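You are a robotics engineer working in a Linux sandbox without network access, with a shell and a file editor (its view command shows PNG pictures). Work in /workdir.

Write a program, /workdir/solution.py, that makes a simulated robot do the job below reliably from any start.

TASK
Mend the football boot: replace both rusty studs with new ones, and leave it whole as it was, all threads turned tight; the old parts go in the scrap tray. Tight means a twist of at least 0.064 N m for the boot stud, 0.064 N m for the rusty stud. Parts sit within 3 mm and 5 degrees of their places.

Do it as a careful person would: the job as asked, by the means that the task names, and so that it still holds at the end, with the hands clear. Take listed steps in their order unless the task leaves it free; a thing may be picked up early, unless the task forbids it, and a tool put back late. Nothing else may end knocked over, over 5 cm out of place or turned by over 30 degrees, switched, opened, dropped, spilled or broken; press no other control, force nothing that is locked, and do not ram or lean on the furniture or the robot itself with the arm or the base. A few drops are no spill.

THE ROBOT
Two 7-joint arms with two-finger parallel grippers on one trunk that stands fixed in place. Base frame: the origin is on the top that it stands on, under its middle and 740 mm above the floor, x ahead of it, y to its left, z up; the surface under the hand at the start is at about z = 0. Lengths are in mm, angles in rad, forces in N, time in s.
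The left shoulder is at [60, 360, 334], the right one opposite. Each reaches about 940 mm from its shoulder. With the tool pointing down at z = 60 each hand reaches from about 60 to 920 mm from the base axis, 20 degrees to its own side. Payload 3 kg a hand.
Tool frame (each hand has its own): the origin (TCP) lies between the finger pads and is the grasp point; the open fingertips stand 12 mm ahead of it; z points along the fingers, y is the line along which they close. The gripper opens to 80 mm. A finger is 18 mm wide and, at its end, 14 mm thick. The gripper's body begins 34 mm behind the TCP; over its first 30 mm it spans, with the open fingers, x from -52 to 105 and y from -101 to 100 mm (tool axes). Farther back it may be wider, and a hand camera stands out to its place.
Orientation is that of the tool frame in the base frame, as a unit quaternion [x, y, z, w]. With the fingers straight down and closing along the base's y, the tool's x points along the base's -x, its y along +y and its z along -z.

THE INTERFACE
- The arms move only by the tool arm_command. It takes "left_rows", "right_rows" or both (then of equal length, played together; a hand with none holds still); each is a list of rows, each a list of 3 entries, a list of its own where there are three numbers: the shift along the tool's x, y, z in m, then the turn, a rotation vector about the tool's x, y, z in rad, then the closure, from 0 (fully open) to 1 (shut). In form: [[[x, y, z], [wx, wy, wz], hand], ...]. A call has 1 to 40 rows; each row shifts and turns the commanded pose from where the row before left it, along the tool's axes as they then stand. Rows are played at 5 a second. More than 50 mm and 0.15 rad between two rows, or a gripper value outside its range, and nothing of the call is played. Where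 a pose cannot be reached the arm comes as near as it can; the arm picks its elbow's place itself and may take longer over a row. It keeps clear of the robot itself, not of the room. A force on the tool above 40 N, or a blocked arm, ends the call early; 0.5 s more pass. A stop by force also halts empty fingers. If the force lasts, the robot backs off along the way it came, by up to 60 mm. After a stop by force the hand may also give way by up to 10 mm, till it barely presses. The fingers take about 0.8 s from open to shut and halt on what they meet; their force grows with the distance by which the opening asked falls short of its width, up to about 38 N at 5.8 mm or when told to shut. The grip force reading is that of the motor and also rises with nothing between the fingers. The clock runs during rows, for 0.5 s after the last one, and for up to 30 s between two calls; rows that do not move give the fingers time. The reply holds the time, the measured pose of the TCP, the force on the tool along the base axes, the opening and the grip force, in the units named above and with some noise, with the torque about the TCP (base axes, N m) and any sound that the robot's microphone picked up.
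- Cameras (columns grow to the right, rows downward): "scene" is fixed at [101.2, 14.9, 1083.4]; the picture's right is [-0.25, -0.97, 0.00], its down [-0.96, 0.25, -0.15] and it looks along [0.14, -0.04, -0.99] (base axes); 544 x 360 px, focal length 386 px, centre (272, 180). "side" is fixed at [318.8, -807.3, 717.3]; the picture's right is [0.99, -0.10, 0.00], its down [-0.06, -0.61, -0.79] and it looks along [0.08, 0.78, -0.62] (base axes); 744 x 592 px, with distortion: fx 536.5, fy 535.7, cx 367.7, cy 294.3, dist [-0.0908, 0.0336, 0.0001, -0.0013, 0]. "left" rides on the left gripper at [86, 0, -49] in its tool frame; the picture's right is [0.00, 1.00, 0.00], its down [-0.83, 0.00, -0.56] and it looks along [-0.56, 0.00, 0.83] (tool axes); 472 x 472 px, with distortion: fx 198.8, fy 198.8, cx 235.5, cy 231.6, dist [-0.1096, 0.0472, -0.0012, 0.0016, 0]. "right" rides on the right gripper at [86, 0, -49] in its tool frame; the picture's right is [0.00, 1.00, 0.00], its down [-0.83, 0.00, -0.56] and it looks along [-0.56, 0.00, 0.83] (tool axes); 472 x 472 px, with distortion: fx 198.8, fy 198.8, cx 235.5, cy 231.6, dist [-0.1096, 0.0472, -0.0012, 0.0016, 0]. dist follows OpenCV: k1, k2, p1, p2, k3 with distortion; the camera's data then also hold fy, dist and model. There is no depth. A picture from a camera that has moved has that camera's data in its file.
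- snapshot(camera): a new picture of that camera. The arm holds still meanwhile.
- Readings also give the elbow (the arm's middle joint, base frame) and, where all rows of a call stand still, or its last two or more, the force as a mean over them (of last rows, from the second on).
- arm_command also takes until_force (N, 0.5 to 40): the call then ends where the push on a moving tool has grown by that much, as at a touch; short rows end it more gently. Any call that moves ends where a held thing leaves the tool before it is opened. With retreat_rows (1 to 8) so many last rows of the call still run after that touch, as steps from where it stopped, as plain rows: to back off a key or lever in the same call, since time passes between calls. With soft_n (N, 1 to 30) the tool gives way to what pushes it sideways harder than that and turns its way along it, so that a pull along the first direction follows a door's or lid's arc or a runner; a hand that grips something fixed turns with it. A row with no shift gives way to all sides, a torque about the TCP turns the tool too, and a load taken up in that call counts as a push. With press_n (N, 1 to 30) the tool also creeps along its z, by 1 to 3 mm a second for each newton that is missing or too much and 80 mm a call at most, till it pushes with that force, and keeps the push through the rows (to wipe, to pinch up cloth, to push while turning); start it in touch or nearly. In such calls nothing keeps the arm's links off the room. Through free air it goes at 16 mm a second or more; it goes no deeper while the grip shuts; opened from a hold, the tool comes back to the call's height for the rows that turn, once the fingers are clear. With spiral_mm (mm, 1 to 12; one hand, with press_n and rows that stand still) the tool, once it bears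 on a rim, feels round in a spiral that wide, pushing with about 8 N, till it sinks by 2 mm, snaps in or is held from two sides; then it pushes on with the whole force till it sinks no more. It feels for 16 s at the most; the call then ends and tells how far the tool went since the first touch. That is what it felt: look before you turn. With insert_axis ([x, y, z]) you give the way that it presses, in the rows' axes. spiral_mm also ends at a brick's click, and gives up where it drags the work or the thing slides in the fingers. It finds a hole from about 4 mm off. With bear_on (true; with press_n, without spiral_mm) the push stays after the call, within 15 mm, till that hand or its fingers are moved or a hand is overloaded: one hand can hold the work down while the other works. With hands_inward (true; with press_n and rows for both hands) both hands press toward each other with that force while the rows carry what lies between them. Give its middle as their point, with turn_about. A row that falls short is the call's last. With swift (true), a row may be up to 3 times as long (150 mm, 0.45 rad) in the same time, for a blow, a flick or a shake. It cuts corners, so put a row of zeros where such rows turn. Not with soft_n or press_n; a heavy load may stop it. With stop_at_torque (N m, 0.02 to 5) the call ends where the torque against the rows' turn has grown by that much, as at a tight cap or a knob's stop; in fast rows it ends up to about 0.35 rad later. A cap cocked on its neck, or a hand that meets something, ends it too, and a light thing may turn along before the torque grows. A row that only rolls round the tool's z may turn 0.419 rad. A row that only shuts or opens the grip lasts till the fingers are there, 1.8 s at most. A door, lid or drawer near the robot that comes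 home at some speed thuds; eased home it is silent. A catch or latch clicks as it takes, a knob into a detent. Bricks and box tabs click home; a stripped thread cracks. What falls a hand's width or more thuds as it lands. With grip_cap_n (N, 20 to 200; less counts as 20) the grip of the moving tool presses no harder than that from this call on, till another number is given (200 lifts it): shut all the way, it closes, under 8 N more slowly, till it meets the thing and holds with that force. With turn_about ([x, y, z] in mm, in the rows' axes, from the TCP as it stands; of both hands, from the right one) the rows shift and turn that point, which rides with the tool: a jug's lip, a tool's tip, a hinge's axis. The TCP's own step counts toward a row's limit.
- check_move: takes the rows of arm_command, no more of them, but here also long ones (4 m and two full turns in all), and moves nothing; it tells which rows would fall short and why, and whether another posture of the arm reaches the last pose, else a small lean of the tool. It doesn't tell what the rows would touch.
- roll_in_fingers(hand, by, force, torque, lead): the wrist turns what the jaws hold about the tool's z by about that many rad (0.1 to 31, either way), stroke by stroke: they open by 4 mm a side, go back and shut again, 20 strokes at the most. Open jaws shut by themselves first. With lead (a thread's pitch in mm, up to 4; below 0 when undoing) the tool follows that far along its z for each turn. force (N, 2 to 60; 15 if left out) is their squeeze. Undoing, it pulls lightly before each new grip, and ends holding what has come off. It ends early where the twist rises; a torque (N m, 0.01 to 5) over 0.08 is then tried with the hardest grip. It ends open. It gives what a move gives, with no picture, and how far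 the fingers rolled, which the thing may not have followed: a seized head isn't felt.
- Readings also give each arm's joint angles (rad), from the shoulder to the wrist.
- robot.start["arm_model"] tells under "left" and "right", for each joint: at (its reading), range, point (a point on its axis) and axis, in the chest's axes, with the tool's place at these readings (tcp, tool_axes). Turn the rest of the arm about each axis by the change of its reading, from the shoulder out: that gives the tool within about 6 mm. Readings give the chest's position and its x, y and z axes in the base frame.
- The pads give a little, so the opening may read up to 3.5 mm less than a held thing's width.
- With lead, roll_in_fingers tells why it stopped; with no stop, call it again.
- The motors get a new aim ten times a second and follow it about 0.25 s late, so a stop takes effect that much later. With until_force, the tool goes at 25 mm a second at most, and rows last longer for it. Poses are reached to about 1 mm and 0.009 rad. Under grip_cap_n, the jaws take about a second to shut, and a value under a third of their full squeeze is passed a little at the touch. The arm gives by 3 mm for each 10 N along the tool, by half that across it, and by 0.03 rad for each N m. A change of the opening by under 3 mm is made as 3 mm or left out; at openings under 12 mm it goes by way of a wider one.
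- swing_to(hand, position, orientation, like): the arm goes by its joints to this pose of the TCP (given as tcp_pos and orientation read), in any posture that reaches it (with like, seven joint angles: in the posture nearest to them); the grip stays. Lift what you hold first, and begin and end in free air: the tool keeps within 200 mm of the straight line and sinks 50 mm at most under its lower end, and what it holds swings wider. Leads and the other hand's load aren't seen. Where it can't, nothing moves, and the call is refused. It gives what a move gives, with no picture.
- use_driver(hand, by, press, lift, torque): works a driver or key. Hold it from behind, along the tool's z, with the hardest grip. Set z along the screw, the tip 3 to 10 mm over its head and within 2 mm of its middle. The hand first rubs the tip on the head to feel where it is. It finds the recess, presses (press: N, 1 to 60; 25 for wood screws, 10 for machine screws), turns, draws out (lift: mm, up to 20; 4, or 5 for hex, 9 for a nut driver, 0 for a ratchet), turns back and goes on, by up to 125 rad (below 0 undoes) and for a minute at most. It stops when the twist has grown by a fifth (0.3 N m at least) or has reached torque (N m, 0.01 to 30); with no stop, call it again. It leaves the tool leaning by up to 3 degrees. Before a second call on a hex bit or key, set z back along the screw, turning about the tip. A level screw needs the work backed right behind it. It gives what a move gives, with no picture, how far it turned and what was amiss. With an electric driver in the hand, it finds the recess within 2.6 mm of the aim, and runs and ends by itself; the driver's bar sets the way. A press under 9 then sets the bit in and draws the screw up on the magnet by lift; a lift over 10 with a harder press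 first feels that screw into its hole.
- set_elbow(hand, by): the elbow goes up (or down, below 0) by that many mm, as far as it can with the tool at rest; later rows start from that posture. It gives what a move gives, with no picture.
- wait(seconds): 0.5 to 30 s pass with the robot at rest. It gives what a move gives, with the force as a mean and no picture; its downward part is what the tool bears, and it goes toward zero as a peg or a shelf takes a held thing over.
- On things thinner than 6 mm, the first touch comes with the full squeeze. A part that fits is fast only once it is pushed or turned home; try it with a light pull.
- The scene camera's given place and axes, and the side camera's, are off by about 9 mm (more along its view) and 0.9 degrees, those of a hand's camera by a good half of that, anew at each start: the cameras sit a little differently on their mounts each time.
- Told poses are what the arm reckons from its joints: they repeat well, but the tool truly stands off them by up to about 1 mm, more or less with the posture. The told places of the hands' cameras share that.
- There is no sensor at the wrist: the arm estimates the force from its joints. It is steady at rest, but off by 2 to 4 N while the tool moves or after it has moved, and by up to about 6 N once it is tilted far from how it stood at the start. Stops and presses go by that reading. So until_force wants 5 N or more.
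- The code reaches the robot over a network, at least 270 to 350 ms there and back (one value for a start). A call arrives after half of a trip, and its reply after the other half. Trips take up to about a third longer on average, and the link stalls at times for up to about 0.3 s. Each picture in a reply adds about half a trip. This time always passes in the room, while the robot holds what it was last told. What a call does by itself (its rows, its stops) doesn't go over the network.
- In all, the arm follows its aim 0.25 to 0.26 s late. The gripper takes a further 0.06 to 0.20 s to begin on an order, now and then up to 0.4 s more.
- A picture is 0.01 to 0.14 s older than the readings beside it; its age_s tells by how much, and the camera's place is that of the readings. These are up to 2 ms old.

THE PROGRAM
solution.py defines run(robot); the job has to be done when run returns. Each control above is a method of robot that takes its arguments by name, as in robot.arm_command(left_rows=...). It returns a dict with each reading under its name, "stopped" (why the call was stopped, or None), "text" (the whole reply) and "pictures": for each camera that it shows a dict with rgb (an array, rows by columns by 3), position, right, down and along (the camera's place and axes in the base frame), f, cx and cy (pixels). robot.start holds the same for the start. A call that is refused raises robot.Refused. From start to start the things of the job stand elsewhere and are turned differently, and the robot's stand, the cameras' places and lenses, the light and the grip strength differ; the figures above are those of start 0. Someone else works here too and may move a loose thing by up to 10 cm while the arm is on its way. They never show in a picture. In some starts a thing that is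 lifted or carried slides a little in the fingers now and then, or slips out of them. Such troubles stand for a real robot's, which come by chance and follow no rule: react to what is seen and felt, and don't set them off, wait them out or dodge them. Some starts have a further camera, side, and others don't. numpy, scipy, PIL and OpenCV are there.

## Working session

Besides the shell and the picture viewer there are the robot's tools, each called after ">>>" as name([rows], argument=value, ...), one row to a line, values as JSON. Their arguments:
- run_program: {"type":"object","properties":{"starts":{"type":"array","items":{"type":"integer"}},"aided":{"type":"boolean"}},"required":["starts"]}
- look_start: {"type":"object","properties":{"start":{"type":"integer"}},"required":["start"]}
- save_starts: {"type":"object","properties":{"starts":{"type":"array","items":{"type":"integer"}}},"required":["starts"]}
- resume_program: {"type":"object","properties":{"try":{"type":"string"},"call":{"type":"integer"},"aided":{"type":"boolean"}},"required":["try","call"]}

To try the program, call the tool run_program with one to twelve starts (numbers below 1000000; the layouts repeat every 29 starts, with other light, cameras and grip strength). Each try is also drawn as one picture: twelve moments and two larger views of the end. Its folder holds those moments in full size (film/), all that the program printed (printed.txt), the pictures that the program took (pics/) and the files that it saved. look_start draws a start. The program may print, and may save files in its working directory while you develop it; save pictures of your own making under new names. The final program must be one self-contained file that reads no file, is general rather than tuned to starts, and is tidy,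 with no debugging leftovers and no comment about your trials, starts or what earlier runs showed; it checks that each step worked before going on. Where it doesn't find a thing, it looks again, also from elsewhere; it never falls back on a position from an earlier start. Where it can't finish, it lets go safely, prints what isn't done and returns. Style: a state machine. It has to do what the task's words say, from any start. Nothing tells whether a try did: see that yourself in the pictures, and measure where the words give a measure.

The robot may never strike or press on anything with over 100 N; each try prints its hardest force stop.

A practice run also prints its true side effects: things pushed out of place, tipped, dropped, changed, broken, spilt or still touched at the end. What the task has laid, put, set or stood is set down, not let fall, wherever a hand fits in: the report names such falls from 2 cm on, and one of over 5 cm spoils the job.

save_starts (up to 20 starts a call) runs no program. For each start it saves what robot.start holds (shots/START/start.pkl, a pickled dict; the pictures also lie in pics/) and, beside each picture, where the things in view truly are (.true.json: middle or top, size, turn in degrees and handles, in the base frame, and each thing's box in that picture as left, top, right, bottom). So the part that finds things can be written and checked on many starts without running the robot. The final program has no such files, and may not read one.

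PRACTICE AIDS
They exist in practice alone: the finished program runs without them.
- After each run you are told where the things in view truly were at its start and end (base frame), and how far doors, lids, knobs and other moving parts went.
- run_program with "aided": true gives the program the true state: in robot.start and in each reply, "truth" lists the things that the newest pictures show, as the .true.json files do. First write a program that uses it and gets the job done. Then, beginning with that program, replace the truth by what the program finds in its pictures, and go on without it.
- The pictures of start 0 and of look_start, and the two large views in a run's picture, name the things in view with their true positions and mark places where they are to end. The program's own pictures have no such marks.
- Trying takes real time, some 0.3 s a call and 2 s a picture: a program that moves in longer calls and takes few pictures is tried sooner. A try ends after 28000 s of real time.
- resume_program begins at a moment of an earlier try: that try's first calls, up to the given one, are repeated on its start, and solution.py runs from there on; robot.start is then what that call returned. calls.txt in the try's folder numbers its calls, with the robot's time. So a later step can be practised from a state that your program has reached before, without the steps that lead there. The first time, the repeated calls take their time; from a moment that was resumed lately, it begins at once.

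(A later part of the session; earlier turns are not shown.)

>>> run_program(starts=[169,170,171,172,173,174,175,176,177,178,179,180])

```text
start 169: the program ran to its end; ended at 1246 s after 218 calls; force stops 0; side effects: none; picture: runs/060_start169/film.png
truly, at the start (base frame, mm): boot stud middle [266.0, 58.0, 150.0], turned -90.0 degrees; boot stud middle [372.0, -137.0, 8.0], turned 151.0 degrees; boot stud middle [276.0, -68.0, 150.0], turned -90.0 degrees; boot stud middle [215.0, -68.0, 150.0], turned -90.0 degrees; boot stud middle [318.0, -240.0, 8.0], turned 24.0 degrees; boot stud middle [216.0, -124.0, 150.0], turned -90.0 degrees; rusty stud middle [226.0, 58.0, 150.0], turned -90.0 degrees; rusty stud middle [276.0, -124.0, 150.0], turned -90.0 degrees; scrap top [419.0, 170.0, 4.0], turned -93.0 degrees; leaflet middle [674.0, -121.0, 133.0], turned -105.0 degrees; scrap tray middle [419.0, 170.0, 14.0], turned -93.0 degrees
truly, at the end (base frame, mm): boot stud middle [266.0, 58.0, 150.0], turned -90.0 degrees; boot stud middle [226.0, 58.0, 150.0], turned 43.0 degrees; boot stud middle [276.0, -68.0, 150.0], turned -90.0 degrees; boot stud middle [215.0, -68.0, 150.0], turned -90.0 degrees; boot stud middle [276.0, -124.0, 150.0], turned -168.0 degrees; boot stud middle [216.0, -124.0, 150.0], turned -90.0 degrees; rusty stud middle [417.0, 138.0, 17.0], turned -150.0 degrees; rusty stud middle [420.0, 194.0, 17.0], turned -150.0 degrees; scrap top [420.0, 170.0, 4.0], turned -93.0 degrees

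start 170: the program ran to its end; ended at 1466 s after 314 calls; force stops 0; side effects: none; picture: runs/060_start170/film.png
truly, at the start (base frame, mm): boot stud middle [216.0, 58.0, 150.0], turned -90.0 degrees; boot stud middle [182.0, -272.0, 8.0], turned 112.0 degrees; boot stud middle [226.0, -68.0, 150.0], turned -90.0 degrees; boot stud middle [165.0, -68.0, 150.0], turned -90.0 degrees; boot stud middle [313.0, -191.0, 8.0], turned -154.0 degrees; boot stud middle [166.0, -124.0, 150.0], turned -90.0 degrees; rusty stud middle [176.0, 58.0, 150.0], turned -90.0 degrees; rusty stud middle [226.0, -124.0, 150.0], turned -90.0 degrees; scrap top [268.0, 200.0, 4.0], turned -83.0 degrees; leaflet middle [501.0, 51.0, 133.0], turned -105.0 degrees
truly, at the end (base frame, mm): boot stud middle [216.0, 58.0, 150.0], turned -90.0 degrees; boot stud middle [226.0, -124.0, 150.0], turned -150.0 degrees; boot stud middle [226.0, -68.0, 150.0], turned -90.0 degrees; boot stud middle [165.0, -68.0, 150.0], turned -90.0 degrees; boot stud middle [176.0, 58.0, 150.0], turned 73.0 degrees; boot stud middle [166.0, -124.0, 150.0], turned -90.0 degrees; rusty stud middle [271.0, 186.0, 12.0], turned -177.0 degrees; rusty stud middle [269.0, 227.0, 17.0], turned 90.0 degrees; scrap top [268.0, 201.0, 4.0], turned -83.0 degrees

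start 171: the program ran to its end; ended at 1318 s after 268 calls; force stops 0; side effects: none; picture: runs/060_start171/film.png
truly, at the start (base frame, mm): boot stud middle [166.0, 58.0, 150.0], turned -90.0 degrees; boot stud middle [256.0, -207.0, 8.0], turned 35.0 degrees; boot stud middle [176.0, -68.0, 150.0], turned -90.0 degrees; boot stud middle [115.0, -68.0, 150.0], turned -90.0 degrees; boot stud middle [293.0, -323.0, 8.0], turned -164.0 degrees; boot stud middle [116.0, -124.0, 150.0], turned -90.0 degrees; rusty stud middle [126.0, 58.0, 150.0], turned -90.0 degrees; rusty stud middle [176.0, -124.0, 150.0], turned -90.0 degrees; scrap top [284.0, 259.0, 4.0], turned -85.0 degrees; leaflet middle [531.0, -68.0, 133.0], turned -81.0 degrees
truly, at the end (base frame, mm): boot stud middle [166.0, 58.0, 150.0], turned -90.0 degrees; boot stud middle [126.0, 58.0, 150.0], turned 134.0 degrees; boot stud middle [176.0, -68.0, 150.0], turned -90.0 degrees; boot stud middle [115.0, -68.0, 150.0], turned -90.0 degrees; boot stud middle [176.0, -124.0, 150.0], turned -42.0 degrees; boot stud middle [116.0, -124.0, 150.0], turned -90.0 degrees; rusty stud middle [284.0, 285.0, 17.0], turned 150.0 degrees; rusty stud middle [289.0, 228.0, 17.0], turned -90.0 degrees; scrap top [285.0, 260.0, 4.0], turned -85.0 degrees

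start 172: the program ran to its end; ended at 1259 s after 234 calls; force stops 0; side effects: none; picture: runs/060_start172/film.png
truly, at the start (base frame, mm): boot stud middle [266.0, 208.0, 150.0], turned -90.0 degrees; boot stud middle [245.0, -175.0, 8.0], turned -174.0 degrees; boot stud middle [276.0, 82.0, 150.0], turned -90.0 degrees; boot stud middle [215.0, 82.0, 150.0], turned -90.0 degrees; boot stud middle [210.0, -184.0, 8.0], turned -156.0 degrees; boot stud middle [216.0, 26.0, 150.0], turned -90.0 degrees; rusty stud middle [226.0, 208.0, 150.0], turned -90.0 degrees; rusty stud middle [276.0, 26.0, 150.0], turned -90.0 degrees; scrap top [398.0, 37.0, 4.0], turned 99.0 degrees; leaflet middle [609.0, 24.0, 133.0], turned -98.0 degrees
truly, at the end (base frame, mm): boot stud middle [266.0, 208.0, 150.0], turned -90.0 degrees; boot stud middle [276.0, 26.0, 150.0], turned -149.0 degrees; boot stud middle [276.0, 82.0, 150.0], turned -90.0 degrees; boot stud middle [215.0, 82.0, 150.0], turned -90.0 degrees; boot stud middle [226.0, 208.0, 150.0], turned -76.0 degrees; boot stud middle [216.0, 26.0, 150.0], turned -90.0 degrees; rusty stud middle [400.0, 51.0, 12.0], turned -89.0 degrees; rusty stud middle [400.0, 9.0, 17.0], turned -120.0 degrees; scrap top [398.0, 37.0, 4.0], turned 99.0 degrees

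start 173: the program ran to its end; ended at 1445 s after 314 calls; force stops 0; side effects: none; picture: runs/060_start173/film.png
truly, at the start (base frame, mm): boot stud middle [266.0, 108.0, 150.0], turned -90.0 degrees; boot stud middle [334.0, -31.0, 8.0], turned -40.0 degrees; boot stud middle [276.0, -18.0, 150.0], turned -90.0 degrees; boot stud middle [215.0, -18.0, 150.0], turned -90.0 degrees; boot stud middle [387.0, -271.0, 13.0], turned 26.0 degrees; boot stud middle [216.0, -74.0, 150.0], turned -90.0 degrees; rusty stud middle [226.0, 108.0, 150.0], turned -90.0 degrees; rusty stud middle [276.0, -74.0, 150.0], turned -90.0 degrees; scrap top [251.0, 303.0, 4.0], turned -55.0 degrees; leaflet middle [630.0, -115.0, 133.0], turned -78.0 degrees
truly, at the end (base frame, mm): boot stud middle [266.0, 108.0, 150.0], turned -90.0 degrees; boot stud middle [276.0, -74.0, 150.0], turned -83.0 degrees; boot stud middle [276.0, -18.0, 150.0], turned -90.0 degrees; boot stud middle [215.0, -18.0, 150.0], turned -90.0 degrees; boot stud middle [226.0, 108.0, 150.0], turned -106.0 degrees; boot stud middle [216.0, -74.0, 150.0], turned -90.0 degrees; rusty stud middle [238.0, 324.0, 17.0], turned -150.0 degrees; rusty stud middle [271.0, 278.0, 17.0], turned -120.0 degrees; scrap top [252.0, 306.0, 4.0], turned -55.0 degrees

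start 174: the program ran to its end; ended at 1228 s after 218 calls; force stops 0; side effects: none; picture: runs/060_start174/film.png
truly, at the start (base frame, mm): boot stud middle [266.0, 108.0, 150.0], turned -90.0 degrees; boot stud middle [307.0, -391.0, 8.0], turned -118.0 degrees; boot stud middle [276.0, -18.0, 150.0], turned -90.0 degrees; boot stud middle [215.0, -18.0, 150.0], turned -90.0 degrees; boot stud middle [339.0, -352.0, 8.0], turned -144.0 degrees; boot stud middle [216.0, -74.0, 150.0], turned -90.0 degrees; rusty stud middle [226.0, 108.0, 150.0], turned -90.0 degrees; rusty stud middle [276.0, -74.0, 150.0], turned -90.0 degrees; scrap top [201.0, 206.0, 4.0], turned -167.0 degrees; leaflet middle [651.0, -12.0, 133.0], turned -90.0 degrees
truly, at the end (base frame, mm): boot stud middle [266.0, 108.0, 150.0], turned -90.0 degrees; boot stud middle [276.0, -74.0, 150.0], turned -149.0 degrees; boot stud middle [276.0, -18.0, 150.0], turned -90.0 degrees; boot stud middle [215.0, -18.0, 150.0], turned -90.0 degrees; boot stud middle [226.0, 108.0, 150.0], turned -75.0 degrees; boot stud middle [216.0, -74.0, 150.0], turned -90.0 degrees; rusty stud middle [230.0, 211.0, 17.0], turned 120.0 degrees; rusty stud middle [176.0, 199.0, 17.0], turned 61.0 degrees; scrap top [201.0, 208.0, 4.0], turned -167.0 degrees

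start 175: the program ran to its end; ended at 2583 s after 909 calls; force stops 0; side effects: none; picture: runs/060_start175/film.png
truly, at the start (base frame, mm): boot stud middle [216.0, 158.0, 150.0], turned -90.0 degrees; boot stud middle [152.0, -180.0, 8.0], turned 86.0 degrees; boot stud middle [226.0, 32.0, 150.0], turned -90.0 degrees; boot stud middle [165.0, 32.0, 150.0], turned -90.0 degrees; boot stud middle [117.0, -65.0, 8.0], turned -156.0 degrees; boot stud middle [166.0, -24.0, 150.0], turned -90.0 degrees; rusty stud middle [176.0, 158.0, 150.0], turned -90.0 degrees; rusty stud middle [226.0, -24.0, 150.0], turned -90.0 degrees; scrap top [265.0, 351.0, 4.0], turned -85.0 degrees; leaflet middle [492.0, -68.0, 133.0], turned -86.0 degrees
truly, at the end (base frame, mm): boot stud middle [216.0, 158.0, 150.0], turned -90.0 degrees; boot stud middle [65.0, -13.0, 8.0], turned -124.0 degrees; boot stud middle [226.0, 32.0, 150.0], turned -90.0 degrees; boot stud middle [165.0, 32.0, 150.0], turned -90.0 degrees; boot stud middle [782.0, -274.0, 8.0], turned -149.0 degrees; boot stud middle [166.0, -24.0, 150.0], turned -90.0 degrees; rusty stud middle [270.0, 318.0, 17.0], turned 180.0 degrees; rusty stud middle [269.0, 347.0, 17.0], turned 0.0 degrees; scrap top [266.0, 353.0, 4.0], turned -85.0 degrees
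pick: the left hand has lost its stud
pick: the left hand has lost its stud
set_down: the left hand has lost its stud
Not done: a seat of the boot has no stud
Not done: a seat of the boot has no stud

start 176: the program ran to its end; ended at 1694 s after 324 calls; force stops 0; side effects: none; picture: runs/060_start176/film.png
truly, at the start (base frame, mm): boot stud middle [266.0, 308.0, 150.0], turned -90.0 degrees; boot stud middle [149.0, 166.0, 8.0], turned -177.0 degrees; boot stud middle [276.0, 182.0, 150.0], turned -90.0 degrees; boot stud middle [215.0, 182.0, 150.0], turned -90.0 degrees; boot stud middle [165.0, 123.0, 8.0], turned 46.0 degrees; boot stud middle [216.0, 126.0, 150.0], turned -90.0 degrees; rusty stud middle [226.0, 308.0, 150.0], turned -90.0 degrees; rusty stud middle [276.0, 126.0, 150.0], turned -90.0 degrees; scrap top [368.0, 431.0, 4.0], turned -73.0 degrees; leaflet middle [592.0, 144.0, 133.0], turned -89.0 degrees; scrap tray middle [368.0, 431.0, 14.0], turned -73.0 degrees
truly, at the end (base frame, mm): boot stud middle [266.0, 308.0, 150.0], turned -90.0 degrees; boot stud middle [226.0, 308.0, 150.0], turned 105.0 degrees; boot stud middle [276.0, 182.0, 150.0], turned -90.0 degrees; boot stud middle [215.0, 182.0, 150.0], turned -90.0 degrees; boot stud middle [276.0, 126.0, 150.0], turned -135.0 degrees; boot stud middle [216.0, 126.0, 150.0], turned -90.0 degrees; rusty stud middle [375.0, 388.0, 12.0], turned -149.0 degrees; rusty stud middle [378.0, 438.0, 12.0], turned -11.0 degrees; scrap top [369.0, 431.0, 4.0], turned -73.0 degrees

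start 177: the program ran to its end; ended at 1501 s after 358 calls; force stops 0; side effects: none; picture: runs/060_start177/film.png
truly, at the start (base frame, mm): boot stud middle [266.0, 8.0, 150.0], turned -90.0 degrees; boot stud middle [186.0, -232.0, 8.0], turned 66.0 degrees; boot stud middle [276.0, -118.0, 150.0], turned -90.0 degrees; boot stud middle [215.0, -118.0, 150.0], turned -90.0 degrees; boot stud middle [367.0, -163.0, 8.0], turned -52.0 degrees; boot stud middle [216.0, -174.0, 150.0], turned -90.0 degrees; rusty stud middle [226.0, 8.0, 150.0], turned -90.0 degrees; rusty stud middle [276.0, -174.0, 150.0], turned -90.0 degrees; scrap top [278.0, 187.0, 4.0], turned -57.0 degrees; leaflet middle [605.0, -228.0, 133.0], turned -108.0 degrees
truly, at the end (base frame, mm): boot stud middle [266.0, 8.0, 150.0], turned -90.0 degrees; boot stud middle [276.0, -174.0, 150.0], turned 15.0 degrees; boot stud middle [276.0, -118.0, 150.0], turned -90.0 degrees; boot stud middle [215.0, -118.0, 150.0], turned -90.0 degrees; boot stud middle [226.0, 8.0, 150.0], turned 27.0 degrees; boot stud middle [216.0, -174.0, 150.0], turned -90.0 degrees; rusty stud middle [264.0, 210.0, 17.0], turned -180.0 degrees; rusty stud middle [292.0, 171.0, 12.0], turned -148.0 degrees; scrap top [278.0, 188.0, 4.0], turned -57.0 degrees
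discard: the left hand has lost its stud

start 178: the program ran to its end; ended at 1234 s after 234 calls; force stops 0; side effects: none; picture: runs/060_start178/film.png
truly, at the start (base frame, mm): boot stud middle [266.0, 208.0, 150.0], turned -90.0 degrees; boot stud middle [356.0, -88.0, 8.0], turned 96.0 degrees; boot stud middle [276.0, 82.0, 150.0], turned -90.0 degrees; boot stud middle [215.0, 82.0, 150.0], turned -90.0 degrees; boot stud middle [236.0, -204.0, 8.0], turned 48.0 degrees; boot stud middle [216.0, 26.0, 150.0], turned -90.0 degrees; rusty stud middle [226.0, 208.0, 150.0], turned -90.0 degrees; rusty stud middle [276.0, 26.0, 150.0], turned -90.0 degrees; scrap top [428.0, 312.0, 4.0], turned -100.0 degrees; leaflet middle [565.0, -23.0, 133.0], turned -100.0 degrees; scrap tray middle [428.0, 312.0, 14.0], turned -100.0 degrees
truly, at the end (base frame, mm): boot stud middle [266.0, 208.0, 150.0], turned -90.0 degrees; boot stud middle [276.0, 26.0, 150.0], turned -152.0 degrees; boot stud middle [276.0, 82.0, 150.0], turned -90.0 degrees; boot stud middle [215.0, 82.0, 150.0], turned -90.0 degrees; boot stud middle [226.0, 208.0, 150.0], turned -76.0 degrees; boot stud middle [216.0, 26.0, 150.0], turned -90.0 degrees; rusty stud middle [422.0, 277.0, 17.0], turned -150.0 degrees; rusty stud middle [432.0, 334.0, 17.0], turned -150.0 degrees; scrap top [428.0, 314.0, 4.0], turned -100.0 degrees

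start 179: the program ran to its end; ended at 1638 s after 361 calls; force stops 0; side effects: none; picture: runs/060_start179/film.png
truly, at the start (base frame, mm): boot stud middle [266.0, 108.0, 150.0], turned -90.0 degrees; boot stud middle [125.0, -35.0, 8.0], turned -9.0 degrees; boot stud middle [276.0, -18.0, 150.0], turned -90.0 degrees; boot stud middle [215.0, -18.0, 150.0], turned -90.0 degrees; boot stud middle [138.0, -112.0, 8.0], turned 34.0 degrees; boot stud middle [216.0, -74.0, 150.0], turned -90.0 degrees; rusty stud middle [226.0, 108.0, 150.0], turned -90.0 degrees; rusty stud middle [276.0, -74.0, 150.0], turned -90.0 degrees; scrap top [248.0, 274.0, 4.0], turned -76.0 degrees; leaflet middle [568.0, 136.0, 133.0], turned -104.0 degrees
truly, at the end (base frame, mm): boot stud middle [266.0, 108.0, 150.0], turned -90.0 degrees; boot stud middle [226.0, 108.0, 150.0], turned -106.0 degrees; boot stud middle [276.0, -18.0, 150.0], turned -90.0 degrees; boot stud middle [215.0, -18.0, 150.0], turned -90.0 degrees; boot stud middle [276.0, -74.0, 150.0], turned -123.0 degrees; boot stud middle [216.0, -74.0, 150.0], turned -90.0 degrees; rusty stud middle [262.0, 245.0, 17.0], turned 60.0 degrees; rusty stud middle [248.0, 299.0, 17.0], turned -120.0 degrees; scrap top [248.0, 275.0, 4.0], turned -76.0 degrees
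set_down: the left hand has lost its stud
pick: the right hand has lost its stud

start 180: the program ran to its end; ended at 1497 s after 309 calls; force stops 0; side effects: none; picture: runs/060_start180/film.png
truly, at the start (base frame, mm): boot stud middle [216.0, 108.0, 150.0], turned -90.0 degrees; boot stud middle [247.0, 81.0, 20.0], turned 53.0 degrees; boot stud middle [226.0, -18.0, 150.0], turned -90.0 degrees; boot stud middle [165.0, -18.0, 150.0], turned -90.0 degrees; boot stud middle [364.0, -266.0, 8.0], turned 151.0 degrees; boot stud middle [166.0, -74.0, 150.0], turned -90.0 degrees; rusty stud middle [176.0, 108.0, 150.0], turned -90.0 degrees; rusty stud middle [226.0, -74.0, 150.0], turned -90.0 degrees; scrap top [350.0, 258.0, 4.0], turned -89.0 degrees; leaflet middle [528.0, 92.0, 133.0], turned -93.0 degrees
truly, at the end (base frame, mm): boot stud middle [216.0, 108.0, 150.0], turned -90.0 degrees; boot stud middle [226.0, -74.0, 150.0], turned -87.0 degrees; boot stud middle [226.0, -18.0, 150.0], turned -90.0 degrees; boot stud middle [165.0, -18.0, 150.0], turned -90.0 degrees; boot stud middle [176.0, 108.0, 150.0], turned -61.0 degrees; boot stud middle [166.0, -74.0, 150.0], turned -90.0 degrees; rusty stud middle [355.0, 226.0, 17.0], turned -180.0 degrees; rusty stud middle [370.0, 262.0, 12.0], turned -125.0 degrees; scrap top [350.0, 259.0, 4.0], turned -89.0 degrees
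```

```bash
cd /workdir && cmp solution.py tmp/final_v4.py && echo same && wc -l solution.py && ls runs | tail -20 && ls runs/060_start175 && cat runs/060_start175/printed.txt
```

```text
same
1892 solution.py
058_start162
058_start163
058_start164
058_start165
058_start166
058_start167
058_start168
059_start165
060_start169
060_start170
060_start171
060_start172
060_start173
060_start174
060_start175
060_start176
060_start177
060_start178
060_start179
060_start180
calls.txt
film
film.png
pics
printed.txt
solution.py
pick: the left hand has lost its stud
pick: the left hand has lost its stud
set_down: the left hand has lost its stud
Not done: a seat of the boot has no stud
Not done: a seat of the boot has no stud
```

View /workdir/runs/060_start175/film.png

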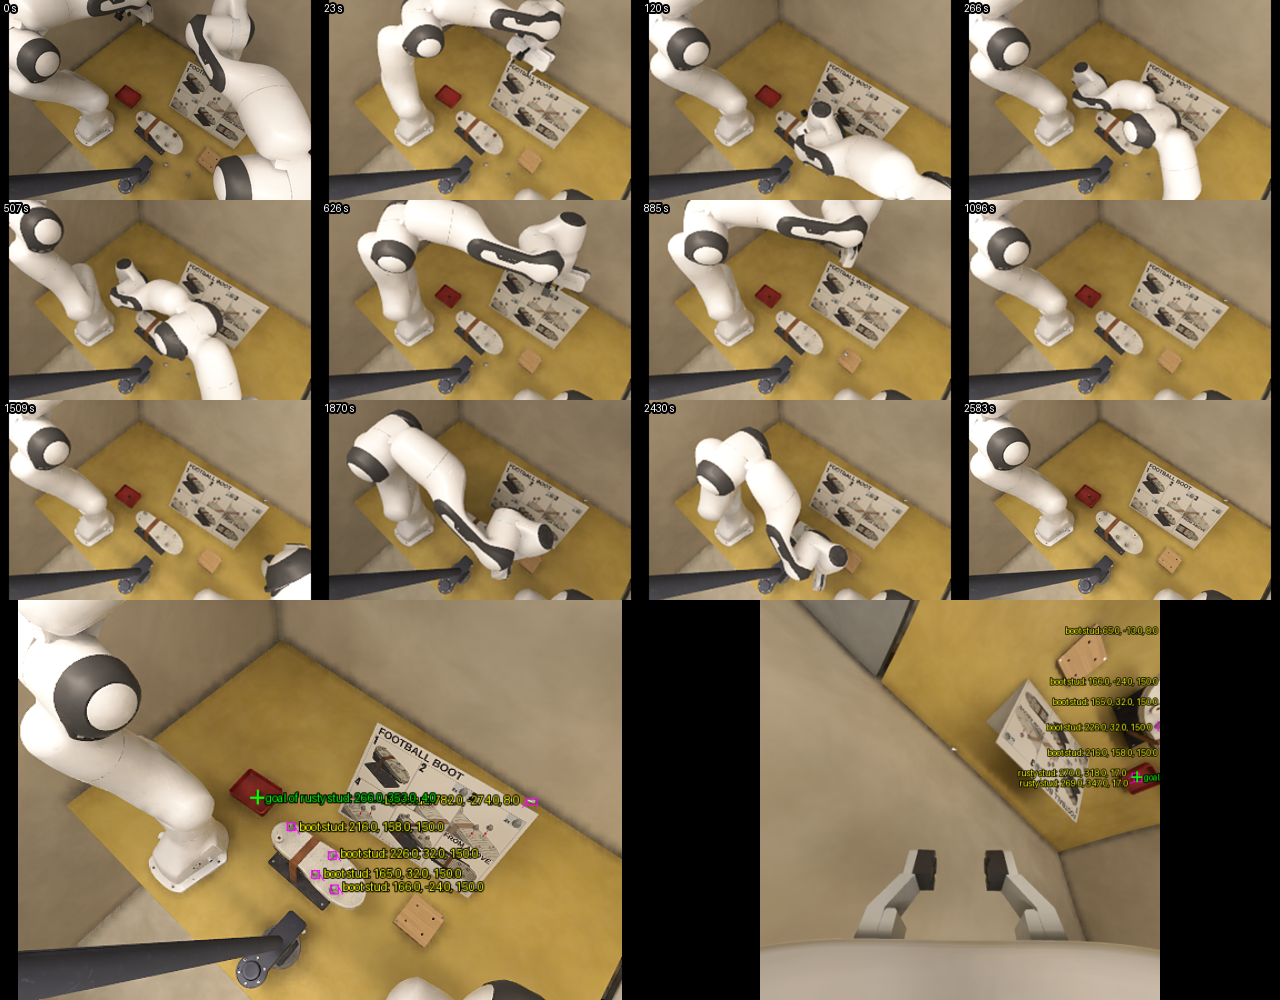

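```bash
cd /workdir && for s in $(seq 169 180); do echo "== $s ($(cmp -s solution.py runs/060_start$s/solution.py && echo same-program))"; cat runs/060_start$s/printed.txt; echo; done; python -c "import ast;ast.parse(open('solution.py').read());print('parses')"; grep -nE "open\(|pickle|truth|imwrite|\.save\(" solution.py | head
```

```text
== 169 (same-program)

== 170 (same-program)

== 171 (same-program)

== 172 (same-program)

== 173 (same-program)

== 174 (same-program)

== 175 (same-program)
pick: the left hand has lost its stud
pick: the left hand has lost its stud
set_down: the left hand has lost its stud
Not done: a seat of the boot has no stud
Not done: a seat of the boot has no stud

== 176 (same-program)

== 177 (same-program)
discard: the left hand has lost its stud

== 178 (same-program)

== 179 (same-program)
set_down: the left hand has lost its stud
pick: the right hand has lost its stud

== 180 (same-program)

parses
```

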